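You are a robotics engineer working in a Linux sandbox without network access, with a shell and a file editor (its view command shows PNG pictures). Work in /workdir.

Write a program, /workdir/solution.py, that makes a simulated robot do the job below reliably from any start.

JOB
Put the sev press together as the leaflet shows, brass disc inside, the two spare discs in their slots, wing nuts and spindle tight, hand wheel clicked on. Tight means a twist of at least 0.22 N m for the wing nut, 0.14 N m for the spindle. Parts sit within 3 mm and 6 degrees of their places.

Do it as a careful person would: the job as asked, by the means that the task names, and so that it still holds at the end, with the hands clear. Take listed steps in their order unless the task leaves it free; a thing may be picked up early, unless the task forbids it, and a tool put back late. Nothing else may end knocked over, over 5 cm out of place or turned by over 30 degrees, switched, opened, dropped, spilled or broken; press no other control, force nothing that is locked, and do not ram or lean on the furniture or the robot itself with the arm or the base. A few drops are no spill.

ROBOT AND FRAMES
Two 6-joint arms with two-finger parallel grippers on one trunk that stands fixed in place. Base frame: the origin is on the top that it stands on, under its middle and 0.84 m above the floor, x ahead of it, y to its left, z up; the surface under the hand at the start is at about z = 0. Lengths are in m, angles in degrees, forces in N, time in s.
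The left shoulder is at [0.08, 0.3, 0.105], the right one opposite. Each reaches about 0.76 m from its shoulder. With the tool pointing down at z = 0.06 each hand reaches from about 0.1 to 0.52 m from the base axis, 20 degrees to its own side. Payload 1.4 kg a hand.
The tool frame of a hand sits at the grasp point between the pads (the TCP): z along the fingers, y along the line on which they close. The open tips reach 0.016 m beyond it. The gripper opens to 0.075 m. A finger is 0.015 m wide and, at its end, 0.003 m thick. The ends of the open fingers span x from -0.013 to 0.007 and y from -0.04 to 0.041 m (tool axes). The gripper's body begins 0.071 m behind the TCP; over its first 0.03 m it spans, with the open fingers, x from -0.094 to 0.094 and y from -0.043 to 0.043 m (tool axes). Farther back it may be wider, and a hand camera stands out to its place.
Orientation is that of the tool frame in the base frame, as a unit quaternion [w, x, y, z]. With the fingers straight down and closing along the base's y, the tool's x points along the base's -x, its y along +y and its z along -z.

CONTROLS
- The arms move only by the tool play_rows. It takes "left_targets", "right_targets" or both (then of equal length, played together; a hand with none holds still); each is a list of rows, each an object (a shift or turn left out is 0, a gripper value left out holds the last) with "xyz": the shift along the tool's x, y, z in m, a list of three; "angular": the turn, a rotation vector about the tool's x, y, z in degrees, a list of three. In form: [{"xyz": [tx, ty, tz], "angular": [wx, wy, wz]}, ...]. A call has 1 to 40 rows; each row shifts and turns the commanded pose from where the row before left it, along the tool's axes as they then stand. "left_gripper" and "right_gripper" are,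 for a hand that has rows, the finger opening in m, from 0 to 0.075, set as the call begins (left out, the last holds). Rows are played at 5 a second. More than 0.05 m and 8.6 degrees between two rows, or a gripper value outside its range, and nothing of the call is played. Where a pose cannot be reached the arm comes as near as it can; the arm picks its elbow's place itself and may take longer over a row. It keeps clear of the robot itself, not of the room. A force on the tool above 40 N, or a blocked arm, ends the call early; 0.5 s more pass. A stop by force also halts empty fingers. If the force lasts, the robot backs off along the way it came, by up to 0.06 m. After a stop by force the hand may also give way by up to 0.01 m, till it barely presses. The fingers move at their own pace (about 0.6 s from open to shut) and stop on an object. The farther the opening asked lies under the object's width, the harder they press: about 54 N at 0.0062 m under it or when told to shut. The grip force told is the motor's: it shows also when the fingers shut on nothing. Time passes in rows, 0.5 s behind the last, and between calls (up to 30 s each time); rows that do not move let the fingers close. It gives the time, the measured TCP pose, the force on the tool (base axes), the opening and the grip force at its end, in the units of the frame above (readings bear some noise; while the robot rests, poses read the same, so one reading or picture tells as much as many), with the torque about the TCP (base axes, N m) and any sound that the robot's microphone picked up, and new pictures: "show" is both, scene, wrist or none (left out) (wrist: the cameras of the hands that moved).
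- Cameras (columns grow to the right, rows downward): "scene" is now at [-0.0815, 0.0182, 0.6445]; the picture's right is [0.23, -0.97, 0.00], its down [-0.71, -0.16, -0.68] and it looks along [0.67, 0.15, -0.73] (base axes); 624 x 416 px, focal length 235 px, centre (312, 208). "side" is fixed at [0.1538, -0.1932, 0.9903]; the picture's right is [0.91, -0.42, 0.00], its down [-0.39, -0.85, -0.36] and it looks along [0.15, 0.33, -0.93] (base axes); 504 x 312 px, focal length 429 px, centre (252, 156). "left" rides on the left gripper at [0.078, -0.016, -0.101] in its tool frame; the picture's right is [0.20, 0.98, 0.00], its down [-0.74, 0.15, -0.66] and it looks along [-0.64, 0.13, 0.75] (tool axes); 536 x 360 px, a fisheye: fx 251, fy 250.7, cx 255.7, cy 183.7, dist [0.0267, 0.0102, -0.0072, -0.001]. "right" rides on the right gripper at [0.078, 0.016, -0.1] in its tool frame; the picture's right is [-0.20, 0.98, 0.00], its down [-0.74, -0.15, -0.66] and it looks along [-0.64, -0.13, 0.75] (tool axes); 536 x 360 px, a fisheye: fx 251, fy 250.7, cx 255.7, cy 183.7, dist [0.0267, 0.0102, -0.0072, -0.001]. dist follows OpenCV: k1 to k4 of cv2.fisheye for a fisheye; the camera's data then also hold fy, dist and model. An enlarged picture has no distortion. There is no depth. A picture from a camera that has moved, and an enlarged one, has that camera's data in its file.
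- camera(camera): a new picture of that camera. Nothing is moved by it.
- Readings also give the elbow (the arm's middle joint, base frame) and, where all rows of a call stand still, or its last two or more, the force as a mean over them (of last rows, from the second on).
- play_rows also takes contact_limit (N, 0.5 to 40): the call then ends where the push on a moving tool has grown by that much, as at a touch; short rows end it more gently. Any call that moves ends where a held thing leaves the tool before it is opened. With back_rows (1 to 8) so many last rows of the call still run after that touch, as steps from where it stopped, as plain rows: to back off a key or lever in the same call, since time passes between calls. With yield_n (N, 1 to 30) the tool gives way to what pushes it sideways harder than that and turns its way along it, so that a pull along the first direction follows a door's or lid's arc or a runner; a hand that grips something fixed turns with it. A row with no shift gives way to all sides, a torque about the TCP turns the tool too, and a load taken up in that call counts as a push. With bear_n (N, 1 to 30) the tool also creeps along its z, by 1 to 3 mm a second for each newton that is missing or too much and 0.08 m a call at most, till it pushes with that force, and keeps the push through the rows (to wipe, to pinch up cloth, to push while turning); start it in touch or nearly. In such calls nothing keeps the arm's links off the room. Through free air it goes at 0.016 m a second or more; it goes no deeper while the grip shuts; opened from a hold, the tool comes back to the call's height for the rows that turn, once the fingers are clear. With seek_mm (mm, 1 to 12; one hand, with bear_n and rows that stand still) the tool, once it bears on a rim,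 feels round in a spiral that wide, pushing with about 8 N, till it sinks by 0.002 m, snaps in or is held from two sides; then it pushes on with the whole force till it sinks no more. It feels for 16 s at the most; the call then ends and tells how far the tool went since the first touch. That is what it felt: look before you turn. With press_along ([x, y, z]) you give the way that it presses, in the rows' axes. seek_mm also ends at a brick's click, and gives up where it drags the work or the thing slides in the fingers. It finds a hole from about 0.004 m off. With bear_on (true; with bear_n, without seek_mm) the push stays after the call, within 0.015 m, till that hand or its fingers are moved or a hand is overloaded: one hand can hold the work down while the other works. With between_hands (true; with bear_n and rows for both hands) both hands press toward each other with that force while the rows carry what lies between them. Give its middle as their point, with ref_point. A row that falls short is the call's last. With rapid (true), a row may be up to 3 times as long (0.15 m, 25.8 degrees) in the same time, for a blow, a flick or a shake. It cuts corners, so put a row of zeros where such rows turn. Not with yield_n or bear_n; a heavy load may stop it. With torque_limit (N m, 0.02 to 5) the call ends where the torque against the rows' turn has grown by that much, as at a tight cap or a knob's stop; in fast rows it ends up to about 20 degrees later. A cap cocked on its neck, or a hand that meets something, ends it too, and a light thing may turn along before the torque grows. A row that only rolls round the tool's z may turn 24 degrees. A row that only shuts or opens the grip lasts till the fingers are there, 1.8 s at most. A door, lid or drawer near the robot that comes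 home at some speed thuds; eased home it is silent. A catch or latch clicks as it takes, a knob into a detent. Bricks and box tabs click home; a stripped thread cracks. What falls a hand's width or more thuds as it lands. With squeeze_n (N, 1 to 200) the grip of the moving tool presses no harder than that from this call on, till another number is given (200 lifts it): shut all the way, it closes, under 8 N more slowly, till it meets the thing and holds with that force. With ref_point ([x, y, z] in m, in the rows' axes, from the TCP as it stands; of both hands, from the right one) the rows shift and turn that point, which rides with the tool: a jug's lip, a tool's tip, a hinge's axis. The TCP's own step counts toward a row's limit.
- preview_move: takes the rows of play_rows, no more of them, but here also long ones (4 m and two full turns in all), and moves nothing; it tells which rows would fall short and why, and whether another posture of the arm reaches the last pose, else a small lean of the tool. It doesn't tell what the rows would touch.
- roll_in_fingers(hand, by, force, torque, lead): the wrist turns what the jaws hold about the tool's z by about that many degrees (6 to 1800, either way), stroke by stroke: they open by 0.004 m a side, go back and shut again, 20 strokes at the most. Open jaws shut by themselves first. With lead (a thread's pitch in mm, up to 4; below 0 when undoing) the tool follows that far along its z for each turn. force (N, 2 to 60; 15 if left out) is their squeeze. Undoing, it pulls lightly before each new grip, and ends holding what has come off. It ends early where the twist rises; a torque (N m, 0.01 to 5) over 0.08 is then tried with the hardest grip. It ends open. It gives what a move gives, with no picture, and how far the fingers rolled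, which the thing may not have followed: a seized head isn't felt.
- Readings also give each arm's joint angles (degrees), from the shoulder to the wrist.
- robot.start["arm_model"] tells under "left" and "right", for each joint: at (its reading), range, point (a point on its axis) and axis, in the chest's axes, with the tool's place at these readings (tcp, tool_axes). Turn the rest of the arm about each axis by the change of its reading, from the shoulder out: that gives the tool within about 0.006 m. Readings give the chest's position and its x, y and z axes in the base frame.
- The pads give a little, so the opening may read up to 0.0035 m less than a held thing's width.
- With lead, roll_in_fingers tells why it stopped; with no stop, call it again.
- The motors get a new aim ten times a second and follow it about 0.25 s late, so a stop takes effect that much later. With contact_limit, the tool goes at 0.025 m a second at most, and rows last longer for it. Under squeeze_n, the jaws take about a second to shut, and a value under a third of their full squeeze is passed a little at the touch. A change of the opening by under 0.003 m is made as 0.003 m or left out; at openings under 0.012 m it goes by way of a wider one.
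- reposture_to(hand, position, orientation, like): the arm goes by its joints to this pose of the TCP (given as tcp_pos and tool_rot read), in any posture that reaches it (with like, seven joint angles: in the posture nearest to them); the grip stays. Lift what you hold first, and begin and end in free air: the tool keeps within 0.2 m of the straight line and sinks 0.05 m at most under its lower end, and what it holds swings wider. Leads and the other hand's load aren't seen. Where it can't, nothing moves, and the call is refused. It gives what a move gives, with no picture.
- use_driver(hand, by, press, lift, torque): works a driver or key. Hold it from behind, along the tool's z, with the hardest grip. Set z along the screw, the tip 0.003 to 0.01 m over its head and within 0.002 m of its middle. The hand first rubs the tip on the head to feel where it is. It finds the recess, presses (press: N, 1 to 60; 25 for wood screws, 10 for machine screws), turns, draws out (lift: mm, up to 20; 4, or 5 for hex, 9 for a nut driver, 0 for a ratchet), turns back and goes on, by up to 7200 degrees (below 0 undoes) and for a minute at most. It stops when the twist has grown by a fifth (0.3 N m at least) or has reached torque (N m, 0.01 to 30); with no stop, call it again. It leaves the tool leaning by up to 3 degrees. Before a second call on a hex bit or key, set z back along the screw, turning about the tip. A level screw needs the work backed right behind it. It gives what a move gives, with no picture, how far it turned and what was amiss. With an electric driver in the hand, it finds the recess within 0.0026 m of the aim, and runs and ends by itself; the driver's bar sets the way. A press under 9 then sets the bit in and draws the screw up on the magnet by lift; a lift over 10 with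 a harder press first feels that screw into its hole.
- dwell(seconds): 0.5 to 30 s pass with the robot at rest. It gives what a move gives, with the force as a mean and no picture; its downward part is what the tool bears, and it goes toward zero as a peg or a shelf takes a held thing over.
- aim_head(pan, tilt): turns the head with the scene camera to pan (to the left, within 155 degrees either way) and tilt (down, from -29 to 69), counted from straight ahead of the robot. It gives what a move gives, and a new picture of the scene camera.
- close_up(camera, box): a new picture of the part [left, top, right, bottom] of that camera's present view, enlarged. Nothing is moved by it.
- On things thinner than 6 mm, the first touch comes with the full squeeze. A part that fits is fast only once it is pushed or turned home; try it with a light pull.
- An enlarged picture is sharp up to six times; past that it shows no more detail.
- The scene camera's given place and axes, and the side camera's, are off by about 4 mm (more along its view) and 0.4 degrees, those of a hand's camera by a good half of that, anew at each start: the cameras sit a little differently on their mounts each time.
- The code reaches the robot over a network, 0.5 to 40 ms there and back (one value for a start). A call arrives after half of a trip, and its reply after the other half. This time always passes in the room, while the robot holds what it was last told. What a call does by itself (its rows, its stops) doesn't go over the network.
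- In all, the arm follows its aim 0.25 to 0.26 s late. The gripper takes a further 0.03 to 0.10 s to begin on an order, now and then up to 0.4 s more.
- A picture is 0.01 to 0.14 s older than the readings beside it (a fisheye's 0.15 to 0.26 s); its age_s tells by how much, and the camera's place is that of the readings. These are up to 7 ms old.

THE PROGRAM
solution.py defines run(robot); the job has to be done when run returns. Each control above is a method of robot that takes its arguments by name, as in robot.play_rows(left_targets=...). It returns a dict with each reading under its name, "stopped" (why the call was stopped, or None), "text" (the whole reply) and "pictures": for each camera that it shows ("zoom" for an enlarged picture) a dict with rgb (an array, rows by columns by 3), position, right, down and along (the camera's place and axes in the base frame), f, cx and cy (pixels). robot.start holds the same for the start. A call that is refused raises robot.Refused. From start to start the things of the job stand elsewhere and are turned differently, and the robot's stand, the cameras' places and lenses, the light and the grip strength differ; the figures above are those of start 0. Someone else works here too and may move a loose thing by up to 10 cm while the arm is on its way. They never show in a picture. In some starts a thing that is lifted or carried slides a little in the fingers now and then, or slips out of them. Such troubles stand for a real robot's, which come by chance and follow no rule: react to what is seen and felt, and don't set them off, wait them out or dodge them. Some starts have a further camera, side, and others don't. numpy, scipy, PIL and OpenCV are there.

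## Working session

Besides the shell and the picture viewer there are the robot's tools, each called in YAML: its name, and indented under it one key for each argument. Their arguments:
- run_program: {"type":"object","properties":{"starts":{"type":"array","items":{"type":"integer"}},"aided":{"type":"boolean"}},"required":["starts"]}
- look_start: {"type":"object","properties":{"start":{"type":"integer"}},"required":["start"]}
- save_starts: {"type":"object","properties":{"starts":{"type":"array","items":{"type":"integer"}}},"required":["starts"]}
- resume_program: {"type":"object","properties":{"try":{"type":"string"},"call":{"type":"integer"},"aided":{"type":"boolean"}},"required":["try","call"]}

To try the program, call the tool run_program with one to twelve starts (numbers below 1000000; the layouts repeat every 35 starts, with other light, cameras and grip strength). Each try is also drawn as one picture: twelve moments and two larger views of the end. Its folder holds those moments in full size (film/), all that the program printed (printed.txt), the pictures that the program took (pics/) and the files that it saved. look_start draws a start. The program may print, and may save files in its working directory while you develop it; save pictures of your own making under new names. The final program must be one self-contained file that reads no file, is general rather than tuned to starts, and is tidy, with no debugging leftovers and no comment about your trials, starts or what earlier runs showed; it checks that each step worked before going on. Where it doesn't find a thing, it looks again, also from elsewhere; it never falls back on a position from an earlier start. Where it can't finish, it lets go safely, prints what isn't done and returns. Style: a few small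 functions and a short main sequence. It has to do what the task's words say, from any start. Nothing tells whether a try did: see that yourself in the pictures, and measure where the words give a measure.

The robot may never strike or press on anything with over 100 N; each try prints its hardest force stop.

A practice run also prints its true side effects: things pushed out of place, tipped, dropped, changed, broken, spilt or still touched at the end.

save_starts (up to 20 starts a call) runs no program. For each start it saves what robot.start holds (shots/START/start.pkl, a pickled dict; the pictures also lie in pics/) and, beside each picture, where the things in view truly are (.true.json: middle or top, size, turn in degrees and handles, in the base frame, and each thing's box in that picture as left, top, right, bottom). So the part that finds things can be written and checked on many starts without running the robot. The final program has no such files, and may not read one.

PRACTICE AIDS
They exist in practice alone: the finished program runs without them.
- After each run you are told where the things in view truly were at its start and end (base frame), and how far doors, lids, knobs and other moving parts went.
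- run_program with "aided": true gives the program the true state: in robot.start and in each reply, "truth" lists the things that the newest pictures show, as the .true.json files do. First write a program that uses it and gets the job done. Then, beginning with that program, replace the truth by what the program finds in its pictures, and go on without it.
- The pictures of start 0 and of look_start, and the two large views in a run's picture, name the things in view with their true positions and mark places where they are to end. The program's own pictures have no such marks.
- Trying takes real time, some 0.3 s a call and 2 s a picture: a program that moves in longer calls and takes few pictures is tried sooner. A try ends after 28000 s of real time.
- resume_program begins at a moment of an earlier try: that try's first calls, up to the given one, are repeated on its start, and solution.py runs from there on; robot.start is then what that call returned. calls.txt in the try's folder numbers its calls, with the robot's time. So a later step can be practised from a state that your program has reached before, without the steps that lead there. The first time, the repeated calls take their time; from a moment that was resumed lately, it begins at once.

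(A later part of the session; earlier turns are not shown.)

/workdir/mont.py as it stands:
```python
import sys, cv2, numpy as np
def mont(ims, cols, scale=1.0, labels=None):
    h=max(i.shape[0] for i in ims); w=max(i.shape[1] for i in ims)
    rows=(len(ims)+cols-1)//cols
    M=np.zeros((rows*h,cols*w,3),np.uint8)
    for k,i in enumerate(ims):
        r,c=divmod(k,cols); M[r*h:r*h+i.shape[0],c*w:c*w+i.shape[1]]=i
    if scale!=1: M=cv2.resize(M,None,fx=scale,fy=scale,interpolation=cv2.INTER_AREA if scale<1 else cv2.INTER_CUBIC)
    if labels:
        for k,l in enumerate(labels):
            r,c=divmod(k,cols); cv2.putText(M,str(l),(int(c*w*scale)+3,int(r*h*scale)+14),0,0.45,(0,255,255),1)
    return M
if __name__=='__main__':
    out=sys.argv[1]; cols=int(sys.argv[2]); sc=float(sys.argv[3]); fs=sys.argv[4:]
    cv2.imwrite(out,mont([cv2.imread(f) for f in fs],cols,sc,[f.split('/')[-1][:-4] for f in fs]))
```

View /workdir/tmp/a.png

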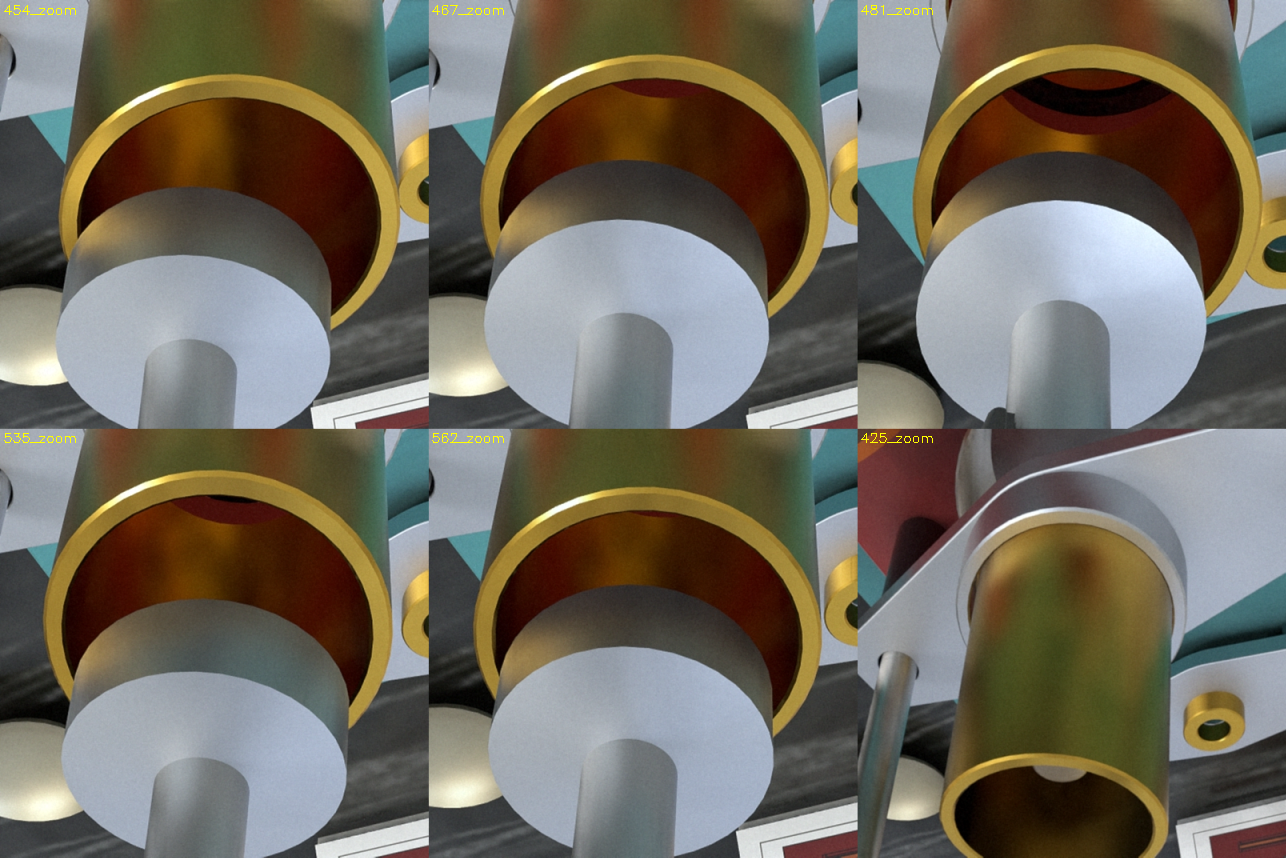

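```bash
cd /workdir && P=runs/049_start102/pics && python mont.py tmp/a.png 3 0.8 $P/373_zoom.png $P/398_zoom.png $P/410_zoom.png $P/414_zoom.png $P/433_zoom.png $P/439_zoom.png; python - <<'E'
L=[l.split() for l in open('/workdir/runs/049_start102/calls.txt') if l[0].isdigit()]
t=0; out=[]
for n,tt,_,what in (l[:4] for l in L):
    tt=float(tt)
    if 335<int(n)<402: out.append(f"{tt-t:.1f}" if what=='play_rows' else f"\n[{n} {what[:3]}]" if what=='camera' else '')
    t=tt
print(' '.join(out))
E
for d in runs/04[02]_start* runs/04[78]_start*; do grep "DONE barrel" $d/trace.txt | cut -c1-80; done | sed 's/DONE barrel #[0-9]* t[0-9]* //' | paste - - -
```

```text
1.3 
[337 cam]  3.0 
[340 cam] 1.6 
[342 cam]  1.5 
[345 cam]  0.9 0.8 0.7 1.9 
[351 cam]  1.5 3.3 
[355 cam]   1.0 0.7 0.8 
[361 cam]   1.0 0.7 2.0 4.1 0.9 0.7 1.2 1.5 
[372 cam]  2.8 
[375 cam] 
[376 cam]  1.3 
[379 cam] 2.4 
[381 cam]  1.5 
[384 cam]  0.9 0.7 0.7 1.9 
[390 cam]  1.5 3.3 
[394 cam]   1.0 0.7 0.8 
[400 cam] 
[0.6 -0.0 84.2 -0.1 -0.2 0.2] 0.92	[0.1 0.1 84.3 -0.1 -0.2 0.4] 0.90	[0.8 0.0 84.1 -0.1 -0.2 -0.2] 0.89
[0.3 -0.1 84.4 0.0 -0.1 0.0] 0.89	[-0.2 -0.1 84.4 -0.1 -0.2 0.3] 0.92	[0.9 1.0 84.2 -0.2 -0.2 0.2] 0.83
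[0.9 0.2 84.3 -0.1 -0.2 0.0] 0.89	[-0.5 -1.0 84.4 0.0 -0.2 0.2] 0.90	[-0.1 0.3 84.2 -0.1 -0.3 0.2] 0.93
[0.2 -0.8 84.3 -0.1 -0.1 0.3] 0.91	[0.9 -0.3 84.2 -0.1 -0.2 -0.2] 0.91	[-0.1 -0.8 84.2 -0.1 -0.1 0.3] 0.92
[0.8 -0.5 84.2 -0.1 -0.2 0.0] 0.87	[-0.0 0.8 84.2 -0.1 -0.3 0.2] 0.92	[0.2 0.5 84.0 -0.3 -0.2 -0.6] 0.89
[1.8 0.1 84.2 -0.1 -0.1 -0.2] 0.88	[0.8 -0.1 83.9 -0.1 -0.2 -0.2] 0.89	[1.1 0.3 84.1 -0.2 -0.2 0.1] 0.91
[0.5 0.0 84.3 -0.1 -0.2 0.2] 0.87	[0.6 0.2 84.2 -0.1 -0.2 -0.4] 0.88	[0.6 -0.3 84.3 0.0 -0.2 0.4] 0.91
[1.3 -0.5 84.4 -0.1 -0.1 -0.3] 0.89		
```

View /workdir/tmp/a.png

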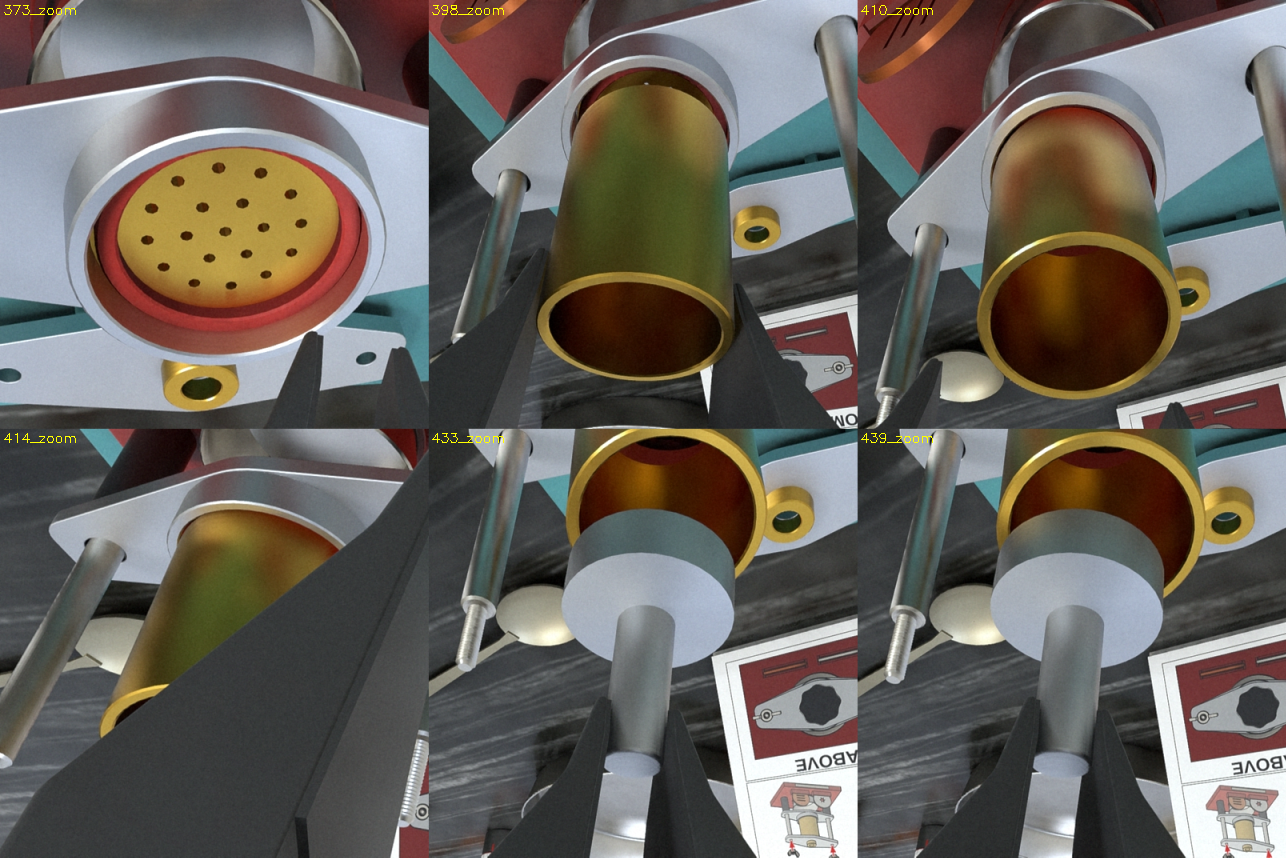

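```bash
cd /workdir; stat -c '%z %n' runs/049_start{94,100,102,105}/{film.png,printed.txt,calls.txt} runs/046_start{82,93}/{solution.py,film.png} | cut -c12-19,36-; sed -n '/^class Scene/,/^def own_edges/p' core.py
```

```text
06:30:43 runs/049_start94/film.png
06:30:12 runs/049_start94/printed.txt
06:30:43 runs/049_start94/calls.txt
06:27:07 runs/049_start100/film.png
06:26:38 runs/049_start100/printed.txt
06:27:07 runs/049_start100/calls.txt
06:14:33 runs/049_start102/film.png
06:14:15 runs/049_start102/printed.txt
06:14:33 runs/049_start102/calls.txt
06:28:32 runs/049_start105/film.png
06:27:54 runs/049_start105/printed.txt
06:28:32 runs/049_start105/calls.txt
02:56:36 runs/046_start82/solution.py
03:43:27 runs/046_start82/film.png
02:56:44 runs/046_start93/solution.py
03:40:37 runs/046_start93/film.png
class Scene:
    """Poses of everything, each in the axes of its parent, with their joint uncertainty."""

    def __init__(self, kinematics, names):
        self.kinematics, names = kinematics, ['joints', 'tool', 'camera', 'fingers', *names]
        self.slots = {name: slice(6 * k, 6 * k + 6) for k, name in enumerate(names)}
        self.cov = 1e-4 * np.eye(6 * len(self.slots))
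        self.shape, self.parent, self.local, self.wall = {}, {}, {}, None
        self.angles, self.offsets = kinematics.home, np.zeros(6)
        self.doubt('joints', (0.7, 1, 1.5, 2.5, 2.5, 2.5))
        self.put('tool', 'joints', np.eye(4), (0.3,) * 6)
        self.put('fingers', 'tool', np.eye(4), (0.01,) * 6)

    def doubt(self, name, sigma, axes=np.eye(4)):
        """Adds to the uncertainty of one entry, along axes that ride with it."""
        spread = adjoint(axes) * sigma
        self.cov[self.slots[name], self.slots[name]] += spread @ spread.T

    def put(self, name, parent, local, sigma, axes=np.eye(4)):
        self.parent[name], self.local[name] = parent, local
        self.cov[self.slots[name]], self.cov[:, self.slots[name]] = 0, 0
        self.doubt(name, sigma, axes)

    def chain(self, name):
        """A pose in the room, and how it moves with each entry of the state."""
        if name in (None, 'joints'):
            pose, moves = np.eye(4), np.zeros((6, len(self.cov)))
            if name:
                pose, moves[:, :6], _ = self.kinematics.forward(self.angles + self.offsets)
            return pose, moves
        pose, moves = self.chain(self.parent[name])
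        pose = pose @ self.local[name]
        moves[:, self.slots[name]] = adjoint(pose)
        return pose, moves

    def pose(self, name):
        return self.chain(name)[0]

    def shift(self, step):
        self.offsets = self.offsets + step[:6]
        for name in self.local:
            self.local[name] = self.local[name] @ frame(*step[self.slots[name]].reshape(2, 3))

    def visible_edges(self, picture, names, gap=4):
        """Per body: the points and tangents of the edges that should show."""
        view = inv(self.pose('camera'))
        poses = {name: view @ self.pose(name) for name in self.shape}
        found = {name: edge_points(picture, self.shape[name], poses[name], gap) for name in names}
        points = np.concatenate([apply(poses[name], found[name][0]) for name in names])
        free = unhidden(points, [(self.shape[name], poses[name]) for name in self.shape])
        free = np.split(free, np.cumsum([len(found[name][0]) for name in names]))
        return {name: (found[name][0][ok], found[name][1][ok]) for name, ok in zip(names, free) if ok.sum() > 5}

    def measure(self, picture, edges, reach):
        """Per body: the misses of its edge points, their clarity, spread and dependence on the state."""
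        camera, camera_moves = self.chain('camera')
        for name, (points, tangents) in edges.items():
            pose, moves = self.chain(name)
            relative = inv(camera) @ pose
            seen = apply(relative, points)
            pixels, normals = picture.project(seen), picture.normals(seen, tangents @ relative[:3, :3].T)
            miss, clear = picture.nearest_edges(pixels, normals, reach)
            nudged = picture.project(seen + np.eye(3)[:, None] / 100)
            slope = ((nudged - pixels) * normals).sum(2).T * 100
            rows = np.c_[slope, np.radians(np.cross(seen, slope))]
            spread = np.hypot(0.6, 0.15 * norm(slope, axis=1))
            yield name, miss, clear, spread, rows @ adjoint(inv(camera)) @ (moves - camera_moves)

    def update(self, pictures, names, reaches):
        """Fits the bodies' edges to pictures from one viewpoint, the enlarged ones in the last four rounds.

        Returns how well each body fits (0 to 1).
        """
        prior, total, edges = inv(self.cov), np.zeros(len(self.cov)), []
        for left, reach in enumerate(reaches, -len(reaches)):
            if left % 4 == 0 or not edges:
                edges = [self.visible_edges(picture, names) for picture in (pictures if left >= -4 else pictures[:1])]
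            found = [(*body, reach * np.sqrt(picture.focal / 250)) for picture, seen in zip(pictures, edges)
                     for body in self.measure(picture, seen, reach * np.sqrt(picture.focal / 250))]
            if not found:
                return {}
            owner, width = (np.concatenate([[body[k]] * len(body[1]) for body in found]) for k in (0, 5))
            miss, clear, spread, rows = (np.concatenate([body[k] for body in found]) for k in (1, 2, 3, 4))
            step = np.zeros(len(total))
            for narrow in (1, 0.6, 0.4, 0.4):
                weight = clear / (1 + ((miss - rows @ step) / (narrow * width)) ** 2) ** 2 / (6 * spread ** 2)
                information = (rows.T * weight) @ rows + prior
                step = np.linalg.solve(information, (rows.T * weight) @ miss - prior @ total)
            self.shift(step)
            total += step
        self.cov = inv(information)
        self.cov = (self.cov + self.cov.T) / 2
        fits = clear * np.exp(-0.5 * ((miss - rows @ step) / (1.3 * spread)) ** 2)
        return {str(name): fits[owner == name].mean() for name in set(owner)}

    def slides(self, picture, name, axes, spins):
        """Likely poses of a held part that has slid along x and z, swung about y or spun about z of its grip's axes."""
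        pose = inv(self.pose('camera')) @ self.pose(name) @ axes
        shifts = np.mgrid[-9:9:25j, :1, -9:9:25j].reshape(3, -1).T
        for points, tangents in self.visible_edges(picture, [name]).values():
            points = apply(inv(axes), points)
            normals = picture.normals(apply(pose, points), tangents @ (pose @ inv(axes))[:3, :3].T)
            for turn in product([0], np.linspace(-18, 18, 25), range(-12, 13, 4) if spins else [0]):
                placings = apply(pose @ frame(turn=turn), points) + (shifts @ pose[:3, :3].T)[:, None]
                scores = picture.agreement(placings, normals) - 0.005 * (norm(shifts, axis=1) + norm(turn) / 2)
                yield scores.max(), self.local[name] @ axes @ frame(shifts[scores.argmax()], turn) @ inv(axes)

    def aim_camera(self, picture, names, span):
        """Finds the camera's direction roughly, within span degrees."""
        camera, moves = self.chain('camera')
        edges = [(inv(camera) @ self.pose(name), *seen) for name, seen in self.visible_edges(picture, names, 8).items()]
        points = np.concatenate([apply(pose, points) for pose, points, _ in edges])
        normals = picture.normals(points, np.concatenate([tangents @ pose[:3, :3].T for pose, _, tangents in edges]))
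        steps = np.arange(-span, span + 0.1, 0.7)
        turns = np.stack(np.meshgrid(steps, steps, steps[::2]), -1).reshape(-1, 3)
        scores = [picture.agreement(points - np.cross(np.radians(some)[:, None], points), normals)
                  for some in np.array_split(turns, 20)]
        rows = camera[:3, :3].T @ moves[3:]
        gain = self.cov @ rows.T @ inv(rows @ self.cov @ rows.T + 0.5 * np.eye(3))
        self.shift(gain @ turns[np.concatenate(scores).argmax()])


def own_edges(picture, shape, seen):
```

```bash
cd /workdir && cmp solution.py old/sol_v12.py && echo same && wc -l solution.py core.py hand.py skills.py && cat skills.py
```

```text
same
  1674 solution.py
   553 core.py
   367 hand.py
   754 skills.py
  3348 total
from hand import *

# ----------------------------------------------------------------------- grips

class Grip:
    """How a part is taken: a point of the part goes to a spot of the pads, as seen at the part's seat.

    It fits again after a turn of the part by period. Play tells along and about which axes the part can move in it.
    """

    def __init__(self, point, yaw, lean, width, spot=(0, 8), tilt=0, squeeze=30, period=10, play=(1, 1, 1, 1, 1, 1)):
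        self.point, self.width, self.squeeze, self.period = np.array(point, float), width, squeeze, period
        self.spot, self.play = np.array([spot[0], 0, spot[1]], float), np.array(play)
        self.axes, self.opening = frame(point, (0, 0, yaw)), min(width + 16, 75)
        self.tool = tool_pose(point, yaw, lean, tilt) @ frame(-self.spot)


BY_ITS_FACES = (1, 0.3, 1, 0.1, 1, 0.1)
GRIPS = {
    'bowl': Grip((-30, 8, 19), -105, 0, 4, spot=(-3, 8), tilt=15),
    'disc': Grip((0, 0, 40), 0, 0, 3, period=180, play=BY_ITS_FACES),
    'spacer': Grip((0, 0, 43), -30, 38, 19.7, spot=(0, 9)),
    'cradle': Grip((-19.8, -19.8, 12.5), -45, 31, 3.4, spot=(2.3, 11.3), squeeze=45, period=180),
    'brass disc': Grip((0, 0, 1.5), -90, 37, 51, spot=(2, 11), squeeze=20),
    'ring': Grip((0, 23.5, 2), 0, 17, 4, spot=(1, 11), squeeze=15, period=90),
    'barrel': Grip((0, 0, 58), -40, 18, 51),
    'piston': Grip((0, 0, 47), -40, 26, 14, spot=(0, 10)),
    'bridge': Grip((0, 0, 14), -62, 27, 25.8, spot=(2, 13), period=180),
    'nut': Grip((0, 0, 7), 0, 28, 14.4, spot=(2, 13), period=180),
    'spindle': Grip((0, 0, 39), -10, 30, 26.7, spot=(0, 9), period=30),
    'wheel': Grip((0, 0, 16), -35, 30, 45, spot=(0, 9), period=45),
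}
# For parts that have fallen over or lie awkwardly.
LEANS = (20, 35, 50, 60, 70, 80, 90, 105, 5, -15, -30, -45, -60, -75, -90, 120, -110, 135, -130)
SPARE_GRIPS = {
    'bowl': [Grip((-30, 8, 19), -105, lean, 4, spot=(-1, 9), tilt=15) for lean in (0, 15, -15, 30)],
    'disc': [Grip((0, 0, 40), 0, lean, 3, play=BY_ITS_FACES) for lean in (0, 20, -20)],
    'spacer': [Grip((0, 0, z), 0, lean, 19.7, spot=(0, 10)) for z in (40, 28) for lean in LEANS],
    'cradle': [Grip(apply(spin(yaw), (0, wall, 12.5)), yaw, lean, 3.4, spot=(2.3, 11.3), squeeze=45, period=180)
               for yaw in (-45, -30, -60, -15, -75, 0, -90, 20, 45, 70) for wall in (-28, 28) for lean in (31, 20, 40)],
    'brass disc': [Grip((0, 0, 1.5), -90, lean, 51, spot=(5.3, 13), squeeze=20) for lean in (25, 37, 15, 0, 50)],
    'ring': [Grip((0, 23.5, 2), 0, lean, 4, spot=(4, 12.5), squeeze=15) for lean in (17, 25, 0)],
    'barrel': [Grip((0, 0, 52), 0, lean, 51) for lean in LEANS],
    'piston': [Grip((0, 0, 47), 0, lean, 14, spot=(0, 10)) for lean in LEANS],
    'bridge': [Grip((0, 0, 14), yaw, lean, 25.8, spot=(2, 13), period=180)
               for lean in (20, 35, 5, 50, -10) for yaw in range(-90, 90, 15)],
    'nut': [Grip((0, 0, 7), 0, lean, 14.4, spot=(2, 13), period=180) for lean in LEANS]
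    + [Grip((0, 0, 14), yaw, lean, 34.4, spot=(1, 9), period=180) for yaw in (90, 71, 109) for lean in LEANS],
    'spindle': [Grip((0, 0, 39), 0, lean, 26.7, spot=(0, 9), period=30) for lean in LEANS],
    'wheel': [Grip((0, 0, 16), 0, lean, 45, spot=(0, 9), period=45) for lean in LEANS],
}
TWO_SIDED, LONG, FLAT = ('disc', 'spacer', 'brass disc', 'ring', 'barrel'), ('cradle', 'bridge'), ('brass disc', 'ring')


def kind_of(name):
    return HOLDERS[name][0]


def grip_of(name):
    return GRIPS[kind_of(name)]


def middle_of(kind):
    """The axes at a part's middle, with z along its own axis."""
    heights = np.concatenate([solid.corners[:, 2] for solid in SHAPES[kind]])
    return raised(UPRIGHT if kind == 'disc' else np.eye(4), (heights.min() + heights.max()) / 2)


def likenesses(kind, period):
    """The turns that leave a part looking the same."""
    return [middle_of(kind) @ frame(turn=(flip, 0, 0)) @ spin(turn) @ inv(middle_of(kind))
            for flip in ((0, 180) if kind in TWO_SIDED else (0,)) for turn in range(0, 360, period)]


# --------------------------------------------------------------------- finding

def spot_on(scene, name):
    """The middle and the radius of an enlarged picture of a body."""
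    corners = np.concatenate([solid.corners for solid in scene.shape[name]])
    centre = (corners.min(0) + corners.max(0)) / 2
    return apply(scene.pose(name), centre), norm(corners - centre, axis=1).max() + 12


def in_plate(scene, name, pose):
    """Whether a guess has a part's foot inside the base's plate, whose edges are easily taken for the part's."""
    x, y, z = (inv(scene.local['base']) @ pose)[:3, 3]
    return name != 'base' and -62 < x < 46 and abs(y) < 82 and z < 18


def standing_guesses(hand, name, yaws):
    """The likeliest places, round its last one, where a missed thing may stand."""
    scene, was = hand.scene, hand.scene.local[name]
    taken = [scene.local[other][:2, 3] for other in HOLDERS
             if other != name and scene.parent[other] == 'mat' and hand.fits.get(other, 0) > PRESENT]
    floors = {floor_at(name, frame(place)) for place in ((0, 0, 0), (999, 0, 0), HOLDERS.get(name, (0,) * 4)[1:])}
    centres = [frame((*was[:2, 3], floor), (0, 0, yaw_of(was))) for floor in floors]
    found = [fit for centre in centres for fit in search(*hand.shot, scene.shape[name], centre, 110, yaws)]
    return best_of([(score, pose) for score, pose in found if abs(floor_at(name, pose) - pose[2, 3]) < 1
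                    and not in_plate(scene, name, pose) and all(norm(pose[:2, 3] - place) > 15 for place in taken)], 4)


def yaws_of(scene, name):
    period = grip_of(name).period if name in HOLDERS else 60
    return np.arange(-period / 2, period / 2, max(3, 300 / spot_on(scene, name)[1])) if period > 45 else (0,)


def fit_at(hand, name, pose, sigma):
    hand.scene.put(name, 'mat', pose, sigma)
    return hand.look(spot_on(hand.scene, name)).get(name, 0)


def find_standing(hand, name):
    """Looks closely for a missed thing: in its old place, shifted, and also turned. Whether it is found."""
    scene, was = hand.scene, hand.scene.local[name]
    if fit_at(hand, name, was, STANDING) > PRESENT:
        return True
    for yaws in ((0,), yaws_of(scene, name)):
        tried = [(fit_at(hand, name, pose, MOVED), scene.local[name]) for pose in standing_guesses(hand, name, yaws)]
        fit, pose = max(tried, key=lambda item: item[0], default=(0, was))
        scene.put(name, 'mat', pose if fit > SURE else was, STANDING)
        if fit > SURE:
            return True
    return False


def attitudes(kind):
    """Poses of a part that cover the ways in which it may lie, with its middle over the origin."""
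    corners = np.concatenate([solid.corners for solid in SHAPES[kind]])
    step = np.clip(800 / norm(np.ptp(corners, axis=0)), 10, 20)
    rolls = range(-42, 43, 6) if kind in LONG else range(0, 180, 20) if kind == 'nut' else [0]
    for tilt in np.arange(0, 35 if kind in LONG else 95 if kind in TWO_SIDED else 130, step):
        ways = np.linspace(0, 360, 1 + int(360 * np.sin(np.radians(tilt)) / step), endpoint=False)
        for way, roll in product(ways, rolls):
            pose = spin(way) @ frame(turn=(0, tilt, 0)) @ spin(roll - way) @ inv(middle_of(kind))
            yield raised(pose, -apply(pose, corners)[:, 2].min())


def fallen_guesses(hand, name, earlier, mounted):
    """The likeliest poses of a lost part, on the ground or up on the press, where the view has changed.

    The parts that were mounted since the earlier shot don't count as a change.
    """
    scene, found = hand.scene, []
    known = [(scene.shape[body], inv(scene.pose('camera')) @ scene.pose(body)) for body in ('fingers', *mounted)]
    vacated = [(scene.shape[part], inv(hand.shot[1]) @ frame(HOLDERS[part][1:])) for part in (name, *mounted)]
    changes = Changes(*hand.shot, *earlier, known + vacated)
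    surface, poses = cloud(scene.shape[name], 3), list(attitudes(kind_of(name)))
    for ray in changes.spots(scene.local[name][:3, 3], 4):
        ground = floor_at(name, frame(changes.on_level(ray, 20)))
        for level in (ground, 22, 50, 78, 105, 130, 155):
            x, y, _ = changes.on_level(ray, level + 12)
            if level == ground or abs(x) < 70 and abs(y) < 90:
                found += [changes.match(scene.shape[name], surface, frame((x, y, level)) @ pose) for pose in poses]
    return best_of([fit for fit in found if fit[0] > 15], 16)


def weigh(name, pose, shots):
    """Fits a guess to the pictures from several views. Returns how much edge bears it out, its fit and its pose."""
    for loose in (1, 0.4):
        sigma, middle, cov, counts, fits = loose * LOOSE, middle_of(kind_of(name)), None, [], []
        for scene, pictures in shots:
            scene, slot = deepcopy(scene), scene.slots[name]
            scene.put(name, 'mat', pose, sigma, middle)
            scene.cov[slot, slot] = scene.cov[slot, slot] if cov is None else cov
            fits.append(scene.update(pictures, [name], REACHES).get(name, 0))
            counts.append(len(scene.visible_edges(pictures[0], [name], 2).get(name, [()])[0]))
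            pose, cov = scene.local[name], scene.cov[slot, slot] + 0.1 * np.eye(6)
    return np.dot(counts, np.subtract(fits, 0.35)), np.dot(counts, fits) / (sum(counts) + 10), pose


def sighted(name, pose, shots):
    """Fits a guess to the first view, and moves it along the line of sight to where the others agree best."""
    pose = weigh(name, pose, shots[:1])[2]
    views = [inv(scene.pose('camera')) @ scene.pose('mat') for scene, _ in shots]
    ray = (inv(views[0]) - pose @ middle_of(kind_of(name)))[:3, 3]
    shifts, scores = np.outer(np.arange(-21, 28), ray / norm(ray)), np.zeros(49)
    for view, (scene, (picture, *_)) in zip(views[1:], shots[1:]):
        points, normals = own_edges(picture, scene.shape[name], view @ pose)
        if len(points):
            scores += picture.agreement(points + (shifts @ view[:3, :3].T)[:, None], normals)
    return frame(shifts[scores.argmax()]) @ pose


def settled(name, pose):
    """A measured pose, put right where it is close to resting upright or on the ground."""
    kind = kind_of(name)
    for same in likenesses(kind, 360):
        if (pose @ same)[2, 2] > 0.995 and abs((pose @ same)[2, 3] - floor_at(name, pose)) < 3:
            return frame((*(pose @ same)[:2, 3], floor_at(name, pose)), (0, 0, yaw_of(pose @ same)))
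    gap = apply(pose, cloud(SHAPES[kind]))[:, 2].min() - floor_at(name, pose)
    return raised(pose, -gap) if gap < 2 else pose


def views_of(scene, name):
    """Views that show all places where a part may be. The piston's seat shows only from right above."""
    return VIEWS + [scene.local['base'] @ SEATS[name].at(SEATS[name].clear) @ grip_of(name).tool] * (name == 'piston')


def best_guess(hand, name, views, earlier, mounted=()):
    """Looks for a lost part in its holder, in its seat, standing elsewhere or fallen over. Returns (fit, pose)."""
    scene, seat, shots, fallen = hand.scene, SEATS[name], [], []
    poses = [frame(HOLDERS[name][1:]), scene.local['base'] @ seat.at(seat.pose[2, 3] + 4 * (kind_of(name) in THREADS))]
    for view in views:
        view_from(hand, view, 20)
        poses += standing_guesses(hand, name, yaws_of(scene, name))[:2]
        if earlier and not shots:
            fallen = fallen_guesses(hand, name, earlier, mounted)
        places = [scene.pose('mat') @ frame((pose @ middle_of(kind_of(name)))[:3, 3]) for pose in fallen + poses]
        spots = [(place[:3, 3], spot_on(scene, name)[1] + 15) for place in best_of([(0, place) for place in places], 5)]
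        shots.append((deepcopy(scene), hand.pictures(*spots)))
    poses += fallen + [sighted(name, pose, shots) for pose in fallen]
    weighed = [weigh(name, pose, shots) for pose in poses]
    return max(weighed, key=lambda result: (not in_plate(scene, name, result[2]), result[0]))[1:]


def find_lost(hand, name):
    """Looks for a lost part over the mat, then behind the press, and then on the table before the mat."""
    scene = hand.scene
    mounted = [part for part in HOLDERS if scene.parent[part] == 'base']
    fit, pose = best_guess(hand, name, views_of(scene, name), hand.before.get(name))
    for view, earlier in hand.bare:
        if fit < SURE:
            fit, pose = best_guess(hand, name, [view, frame((40, 10, 0)) @ view], earlier, mounted)
    if fit < SURE:
        raise Trouble(f'the {name} is not in sight')
    scene.put(name, 'mat', settled(name, pose), LOOSE / 4, middle_of(kind_of(name)))
    hand.lost.discard(name)


def locate(hand, name):
    """Makes sure from above where the base and the loose parts stand; for this part, also from other sides."""
    scene = hand.scene
    scene.doubt('mat', (0.2, 0.2, 0, 0, 0, 0.05))
    scene.doubt('base', PUSHED)
    for view in VIEWS:
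        fits = view_from(hand, view, 20)
        loose = [thing for thing in HOLDERS if scene.parent[thing] == 'mat' and thing not in hand.lost]
        if view is VIEWS[0]:
            hand.before.update({thing: hand.shot for thing in loose
                                if fits.get(thing, 0) > PRESENT and in_holder(scene, thing)})
        missed = [thing for thing in ('base', *loose)
                  if fits.get(thing, thing != name) < PRESENT and not find_standing(hand, thing)]
        if name not in missed and 'base' not in missed:
            break
    if 'base' in missed:
        raise Trouble('the base is not in sight')
    if name in missed:
        hand.lose(name)
    if name in hand.lost:
        find_lost(hand, name)


def in_holder(scene, name):
    return bool(norm(scene.local[name][:3, 3] - HOLDERS[name][1:]) < 5)


# ---------------------------------------------------------------------- taking

def seat_for(scene, name, grip):
    """The part's seat, turned and with its release raised so that the hand has room with this grip, or None."""
    seat, kind = copy(SEATS[name]), kind_of(name)
    turns = range(0, 360, 360 if kind in FLAT else 180 if kind in LONG or kind == 'disc' else 15)
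    poses = sorted((seat.pose @ spin(turn) for turn in turns), key=lambda pose: abs(yaw_of(pose @ grip.axes) + 35))
    maps = [Obstacles(scene, grip.width + 15, margin, without=[name]) for margin in (4, 0)]
    releases = [seat.release, *np.arange(seat.release + 20, seat.entry - 25, 20)]
    for seat.release, room, seat.pose in product(releases, maps, poses):
        if room.allows([scene.pose('base') @ seat.at(z) @ grip.tool for z in (seat.release, seat.entry, seat.clear)]):
            return seat
    return None


def free_grips(scene, name, grips):
    """The grips that the hand can take, the roomiest first, each with the turn of the part at which it fits.

    A holder leaves room for the fingers round its part, but the ring has to be taken between its rails.
    """
    part, grips = scene.pose(name), list(grips)
< truncated lines 285-421 >
...ase, yaw=0, tilt=0, keys=((0, 0, 0),), nudge=(0, 0)):
        self.pose, self.clear, self.entry, self.release = frame((x, y, z), (0, 0, yaw)), clear, entry, release
        self.tilt, self.keys, self.nudge = frame(turn=(tilt, 0, 0)), np.array(keys, float), nudge

    def at(self, height):
        return raised(self.pose, height - self.pose[2, 3]) @ self.tilt


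HOLES = ((0, POST_Y, 0), (0, -POST_Y, 0))
# In the order of the leaflet.
SEATS = {
    'bowl': Seat(0, 0, 22, 45, 24, 22),
    'star disc': Seat(-49, 32, 22, 48, 35, 22, yaw=-90, tilt=1.5, nudge=(-4, 0)),
    'ribbon disc': Seat(-49, -32, 22, 48, 35, 22, yaw=-90, tilt=1.5, nudge=(-4, 0)),
    'first spacer': Seat(0, -POST_Y, 22, 186, 155, 44),
    'second spacer': Seat(0, POST_Y, 22, 186, 155, 44),
    'cradle': Seat(0, 0, 72, 186, 155, 73, keys=HOLES),
    'brass disc': Seat(0, 0, 77.6, 115, 99, 94.5, tilt=18),
    'ring': Seat(0, 0, 80.6, 111, 99, 92, tilt=15),
    'barrel': Seat(0, 0, 83.7, 105, 90.5, 83.7),
    'piston': Seat(0, 0, 80.6, 167, 153, 99),
    'bridge': Seat(0, 0, 155, 188, 176.5, 155, keys=HOLES),
    'first nut': Seat(0, POST_Y, 163.3, 190, 176, 169, yaw=10),
    'second nut': Seat(0, -POST_Y, 163.3, 190, 176, 169, yaw=-10),
    'spindle': Seat(0, 0, 143.5, 185, 173, 153.5),
    'wheel': Seat(0, 0, 191.3, 218, 204, 193),
}


def on_base(scene, name):
    return inv(scene.pose('base')) @ scene.pose(name)


def holding_at(hand, height, aside=(0, 0)):
    """The tool's pose that puts the held part in line with its seat, its foot at this height."""
    scene = hand.scene
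    return scene.pose('base') @ frame((*aside, 0)) @ hand.seat.at(height) @ inv(scene.local[hand.held])


def line_up(hand, name, height, within=0.5, aside=(0, 0)):
    hand.approach(holding_at(hand, height, aside), apply(hand.scene.local[name], hand.seat.keys), within)


def look_at_seat(hand, name, least_fit=0):
    """Looks at the held part and the rim of its seat. A part that has moved far in the fingers has to be taken anew."""
    scene, seat, spot = hand.scene, hand.seat, frame(hand.grip.spot)
    fits = hand.look(spot_on(scene, name), (apply(scene.pose('base') @ seat.at(seat.entry), seat.keys[0]), 30))
    moved = inv(scene.local[name] @ hand.grip.tool @ spot) @ spot
    if fits.get('base', 0) < PRESENT:
        raise Trouble('the base is not where it was thought to be')
    if fits.get(name, 0) < least_fit or norm(moved[:3, 3]) > 10 or norm(turn_of(moved)) > 15:
        raise Trouble('it has moved in the fingers')


def bring(hand, name):
    """Lifts the held part and carries it over its seat."""
    scene, seat = hand.scene, hand.seat
    hand.move(raised(hand.pose, 45), step=12)
    hand.travel(holding_at(hand, seat.clear))
    scene.doubt(name, hand.grip.play * (0.5, 0.2, 0.5, 0.3, 1, 0.5), hand.grip.axes)
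    look_at_seat(hand, name)
    line_up(hand, name, seat.clear - 4, 1.3)


def press_in(hand, name, direction):
    """Presses the lined-up part down; if it catches on the rim, slides it to and fro there. Whether it went in."""
    scene, seat, start = hand.scene, hand.seat, hand.pose
    side = apply(spin(direction), (5, 0, 0))
    sweep = [frame(k * side) @ raised(start, -6) for k in (0, -1, 1, 0)]
    for stops in ([], sweep):
        hand.move(*stops, raised(start, -12), step=2, touching=True, rest=1)
        if on_base(scene, name)[2, 3] < max(seat.entry - 4, (seat.entry + seat.release) / 2):
            return True
    return False


def lower(hand, name):
    """Lowers a part that has started in, a second time more firmly. Whether it has gone all the way."""
    seat = hand.seat
    for beyond, short in ((3, 3), (12, 6)):
        hand.move(holding_at(hand, seat.release - beyond, seat.nudge), step=8, touching=True, rest=1)
        if on_base(hand.scene, name)[2, 3] < seat.release + short:
            return True
    return False


def insert(hand, name):
    """Lines the held part up over the rim of its seat and lowers it in; if it catches, lifts it and tries again."""
    scene, seat = hand.scene, hand.seat
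    for count in range(10):
        hand.move(holding_at(hand, seat.entry + 8), step=6)
        look_at_seat(hand, name, FAIR)
        line_up(hand, name, seat.entry + 2, aside=apply(spin(137 * count), (0.5 * np.sqrt(count), 0, 0))[:2])
        if press_in(hand, name, yaw_of(scene.pose(name) @ hand.grip.axes) + 60 * count) and lower(hand, name):
            return
        scene.doubt(name, hand.grip.play * (0.2, 0.1, 0.2, 0.3, 0.7, 0.3), hand.grip.axes)
    raise Trouble(f'the {name} does not go in')


def dip(hand, name):
    """A flat part as wide as the cup goes in with its far edge first, up to the cup's wall."""
    seat = hand.seat
    hand.move(holding_at(hand, seat.entry + 4), step=6)
    look_at_seat(hand, name, FAIR)
    line_up(hand, name, seat.release, aside=(0, 1))
    hand.move(frame((0, -3, 0)) @ hand.pose, touching=True, rest=1)


def click_on(hand, name):
    """Presses the held part straight down, harder and harder, till it clicks."""
    scene, start, hand.heard = hand.scene, hand.pose, ''
    angles, point = scene.angles + scene.offsets, scene.pose(name)[:3, 3]
    hand.play([], width=0, rest=2, squeeze_n=55, touching=True)
    for force in range(8, 41, 4):
        aim = scene.kinematics.pressing(angles, point, force) @ scene.local['tool']
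        if hand.move(aim, step=4, rest=1, touching=True) or 'snap' in hand.heard or hand.pose[2, 3] < start[2, 3] - 10:
            break
    hand.move(start, step=8, rest=1, touching=True)
    if 'snap' not in hand.heard:
        raise Trouble(f'the {name} does not click on')


# -------------------------------------------------------------------- checking

def at_seat(scene, name, slack=1):
    """Whether the scene has the part at its seat, within so many times the job's tolerances."""
    middle = middle_of(kind_of(name))
    off = inv(SEATS[name].pose @ middle) @ on_base(scene, name) @ middle
    return norm(off[:3, 3]) < 2.8 * slack and abs(off[2, 2]) > np.cos(np.radians(5.5 * slack))


def seated(hand, name):
    """Looks whether the part sits in its seat. The edges of the flat parts show only faintly in the cup."""
    scene, pose, sigma = hand.scene, SEATS[name].pose, (1, 1, 0.5, 1.5, 1.5, 2)
    scene.put(name, 'base', pose, sigma)
    if hand.look(spot_on(scene, name)).get(name, 0) < SURE and kind_of(name) == 'disc':
        hand.choose(name, [pose @ frame(turn=(lean, 0, 0)) for lean in range(-12, 13, 4)], sigma)
    return hand.fits.get(name, 0) > (PRESENT if kind_of(name) in FLAT else SURE) and at_seat(scene, name)


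def stir(hand):
    """Moves the barrel about in its cup, so that a piston that rests on the ring's lip slips off it."""
    scene, grip = hand.scene, GRIPS['barrel']
    start, goal = hand.pose, scene.pose('base') @ SEATS['barrel'].pose @ grip.tool
    hand.travel(raised(goal, 30), 67)
    hand.look(spot_on(scene, 'barrel'))
    goal = scene.pose('base') @ SEATS['barrel'].pose @ grip.tool
    hand.approach(goal, [grip.spot])
    hand.play([], width=0, rest=4, squeeze_n=grip.squeeze)
    lap = [frame((x, y, 0)) @ goal for x, y in circle(4.5, corners=8)]
    hand.move(*lap, *lap, goal, step=3, touching=True, rest=1)
    hand.play([], width=67, rest=2)
    hand.move(raised(goal, 30), start, step=10, rest=1)


def check_seat(hand, name):
    """Looks at the part in its seat, in doubt also from other sides."""
    for stirs_left in reversed(range(4 if name == 'piston' else 1)):
        if seated(hand, name):
            return
        if stirs_left:
            stir(hand)
    for view in views_of(hand.scene, name):
        view_from(hand, view)
        if seated(hand, name):
            return
    hand.lose(name)
    raise Trouble(f'the {name} does not sit right')


# -------------------------------------------------------------------- screwing

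# Pitch, the turn after which a grip fits again, the opening that clears the part, and the torque to reach.
THREADS = {'nut': (1, 90, 46, 0.4), 'spindle': (1.5, 30, 40, 0.3)}
THREADED = (0.15, 0.15, 0.6, 0.3, 0.3, 5)


def tool_yaw(hand):
    return yaw_of(hand.pose @ spin(90)) - 90


def round_axis(scene, name, yaw, sink=0):
    """The tool's pose, at any yaw in the room, in the grip of a screw that stands in its thread."""
    grip = grip_of(name)
    return frame(scene.pose(name)[:3, 3] - (0, 0, sink), (0, 0, yaw - yaw_of(grip.axes))) @ grip.tool


def swing(hand, name, start, end, sink=0, **options):
    yaws = np.linspace(start, end, 1 + int(np.ceil(abs(end - start) / 8)))[1:]
    return hand.play([round_axis(hand.scene, name, yaw, sink) for yaw in yaws], **options)


def twist(hand, name, end, sink):
    """Grips the screw and turns it to the end of the stroke, in small steps where it resists. Whether it is tight."""
    torque = THREADS[kind_of(name)][3]
    stopped = swing(hand, name, tool_yaw(hand), end, sink, width=0, squeeze_n=45, wait=1, rest=1, touching=True,
                    torque_limit=0.6 * torque)
    felt = [hand.reply['left_wrist_torque'][2]]
    if stopped or felt[0] > 0.5 * torque:
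        for yaw in np.arange(tool_yaw(hand), end - 8, -4):
            if hand.width < 0.75 * grip_of(name).width:
                break
            swing(hand, name, yaw, yaw - 4, sink, rest=2, touching=True)
            felt.append(hand.reply['left_wrist_torque'][2])
            if min(felt[-2:]) > torque:
                return True
    return False


def in_thread(scene, name, height, yaw):
    pose = frame((*SEATS[name].pose[:2, 3], height), (0, 0, yaw - yaw_of(scene.pose('base'))))
    scene.put(name, 'base', pose, THREADED)


def follow_screw(hand, name):
    """Looks how far the screw has got; it may have lagged behind the fingers, or stand at another height."""
    expected, lags = hand.scene.local[name], range(0, grip_of(name).period, 10)
    hand.look(spot_on(hand.scene, name))
    for enough, rises in ((CLEAR, [0]), (SURE, range(-8, 9, 2))):
        if hand.fits.get(name, 0) < enough:
            hand.choose(name, [raised(expected, rise) @ spin(lag) for rise in rises for lag in lags], THREADED)
    if hand.fits.get(name, 0) < FAIR:
        hand.lose(name)
        raise Trouble(f'the {name} is not in its thread')


def set_on(hand, name, latest):
    """Sets the open fingers round the screw, as far back in the stroke as its shape allows."""
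    scene, grip = hand.scene, grip_of(name)
    follow_screw(hand, name)
    yaw = latest - (latest - yaw_of(scene.pose(name) @ grip.axes)) % THREADS[kind_of(name)][1]
    if abs(yaw - tool_yaw(hand)) > 5:
        swing(hand, name, tool_yaw(hand), yaw)
    hand.approach(round_axis(scene, name, tool_yaw(hand)), [grip.spot], 1.5, 1.5, 3)


def screw_down(hand, name):
    """Turns the screw down in strokes about the direction from the shoulder, where the wrist has most room."""
    scene, seat = hand.scene, SEATS[name]
    pitch, _, opening, _ = THREADS[kind_of(name)]
    x, y, _ = scene.pose(name)[:3, 3] - scene.kinematics.points[0]
    middle, gripped, hand.held = np.degrees(np.arctan2(y, x)), hand.held, None
    in_thread(scene, name, on_base(scene, name)[2, 3], yaw_of(scene.pose(name)))
    if not gripped:
        hand.travel(raised(round_axis(scene, name, middle + 44), 30), opening)
        follow_screw(hand, name)
        hand.move(round_axis(scene, name, middle + 44), step=10, rest=1)
        set_on(hand, name, middle + 57)
    for _ in range(60):
        start, height = tool_yaw(hand), on_base(scene, name)[2, 3]
        tight = twist(hand, name, middle - 47, 2.5 if height > seat.release - 1 else 0.5)
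        turn = tool_yaw(hand) - start
        in_thread(scene, name, height + pitch * turn / 360, yaw_of(scene.pose(name)) + turn)
        swing(hand, name, tool_yaw(hand), middle + 44, width=opening, wait=1, rest=1)
        set_on(hand, name, middle + 57)
        if tight and on_base(scene, name)[2, 3] < seat.pose[2, 3] + 2:
            hand.move(raised(hand.pose, 25), step=8)
            return
    raise Trouble(f'the {name} does not get tight')


# --------------------------------------------------------------------- the job

# These parts stay where they are once they are roughly in: screws start too high, the others can't be taken out again.
SLACK = {'nut': 4, 'spindle': 4, 'piston': 2, 'brass disc': 2, 'ring': 2, 'wheel': 2}


def deliver(hand, name):
    """Takes a part to its seat. Only a screw in its usual grip stays in the fingers."""
    take(hand, name)
    bring(hand, name)
    (dip if kind_of(name) in FLAT else insert)(hand, name)
    if name == 'wheel':
        click_on(hand, name)
    if kind_of(name) not in THREADS or hand.grip is not grip_of(name):
        release(hand, 'base')


def mount(hand, name):
    """One step of the leaflet: finds the part, puts it in its place and checks it there."""
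    locate(hand, name)
    if not at_seat(hand.scene, name, SLACK.get(kind_of(name), 1)) or name == 'wheel' and 'snap' not in hand.heard:
        deliver(hand, name)
    if kind_of(name) in THREADS:
        screw_down(hand, name)
    else:
        check_seat(hand, name)


def put_back(hand):
    """Draws the held part up out of its seat, if it is in there, and sets it down where it was taken."""
    seat, pose = hand.seat, on_base(hand.scene, hand.held)
    if seat and norm((pose - seat.pose)[:2, 3]) < 15 and pose[2, 3] < seat.clear:
        hand.move(raised(hand.pose, seat.clear - pose[2, 3]), step=8)
    set_down(hand, hand.taken_at)


def put_below(hand):
    """The last resort: lowers the held part onto whatever is under it."""
    lowest = apply(hand.scene.pose(hand.held), cloud(hand.scene.shape[hand.held]))[:, 2].min()
    hand.move(raised(hand.pose, -lowest), step=5, contact_limit=8, touching=True)
    hand.lost.add(hand.held)
    release(hand, 'mat')


def back_off(hand):
    """Sets down what the hand holds, and lifts the hand."""
    for put in (put_back, put_below):
        with suppress(Trouble, hand.robot.Refused):
            if hand.held:
                put(hand)
    with suppress(Trouble, hand.robot.Refused):
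        if not Obstacles(hand.scene, hand.width, 14).clear_for(hand.pose):
            hand.move(raised(hand.pose, 40), step=10)


def persist(hand, name, tries=5):
    """Mounts a part; after any trouble it lets go, looks anew and starts the step again."""
    for left in reversed(range(tries)):
        try:
            return mount(hand, name)
        except (Trouble, hand.robot.Refused) as trouble:
            print(f'{name}: {trouble}')
            back_off(hand)
            if not left or hand.held:
                raise


def run(robot):
    hand, left = Hand(robot), list(SEATS)
    try:
        find_kit(hand)
        gauge_camera(hand)
        survey(hand)
        while left:
            persist(hand, left[0])
            left.pop(0)
        view_from(hand, VIEWS[0])
    except (Trouble, robot.Refused) as trouble:
        print(f'Stopped: {trouble}.')
    print('Not done: ' + ', '.join(left) if left else 'The press is put together.')
```

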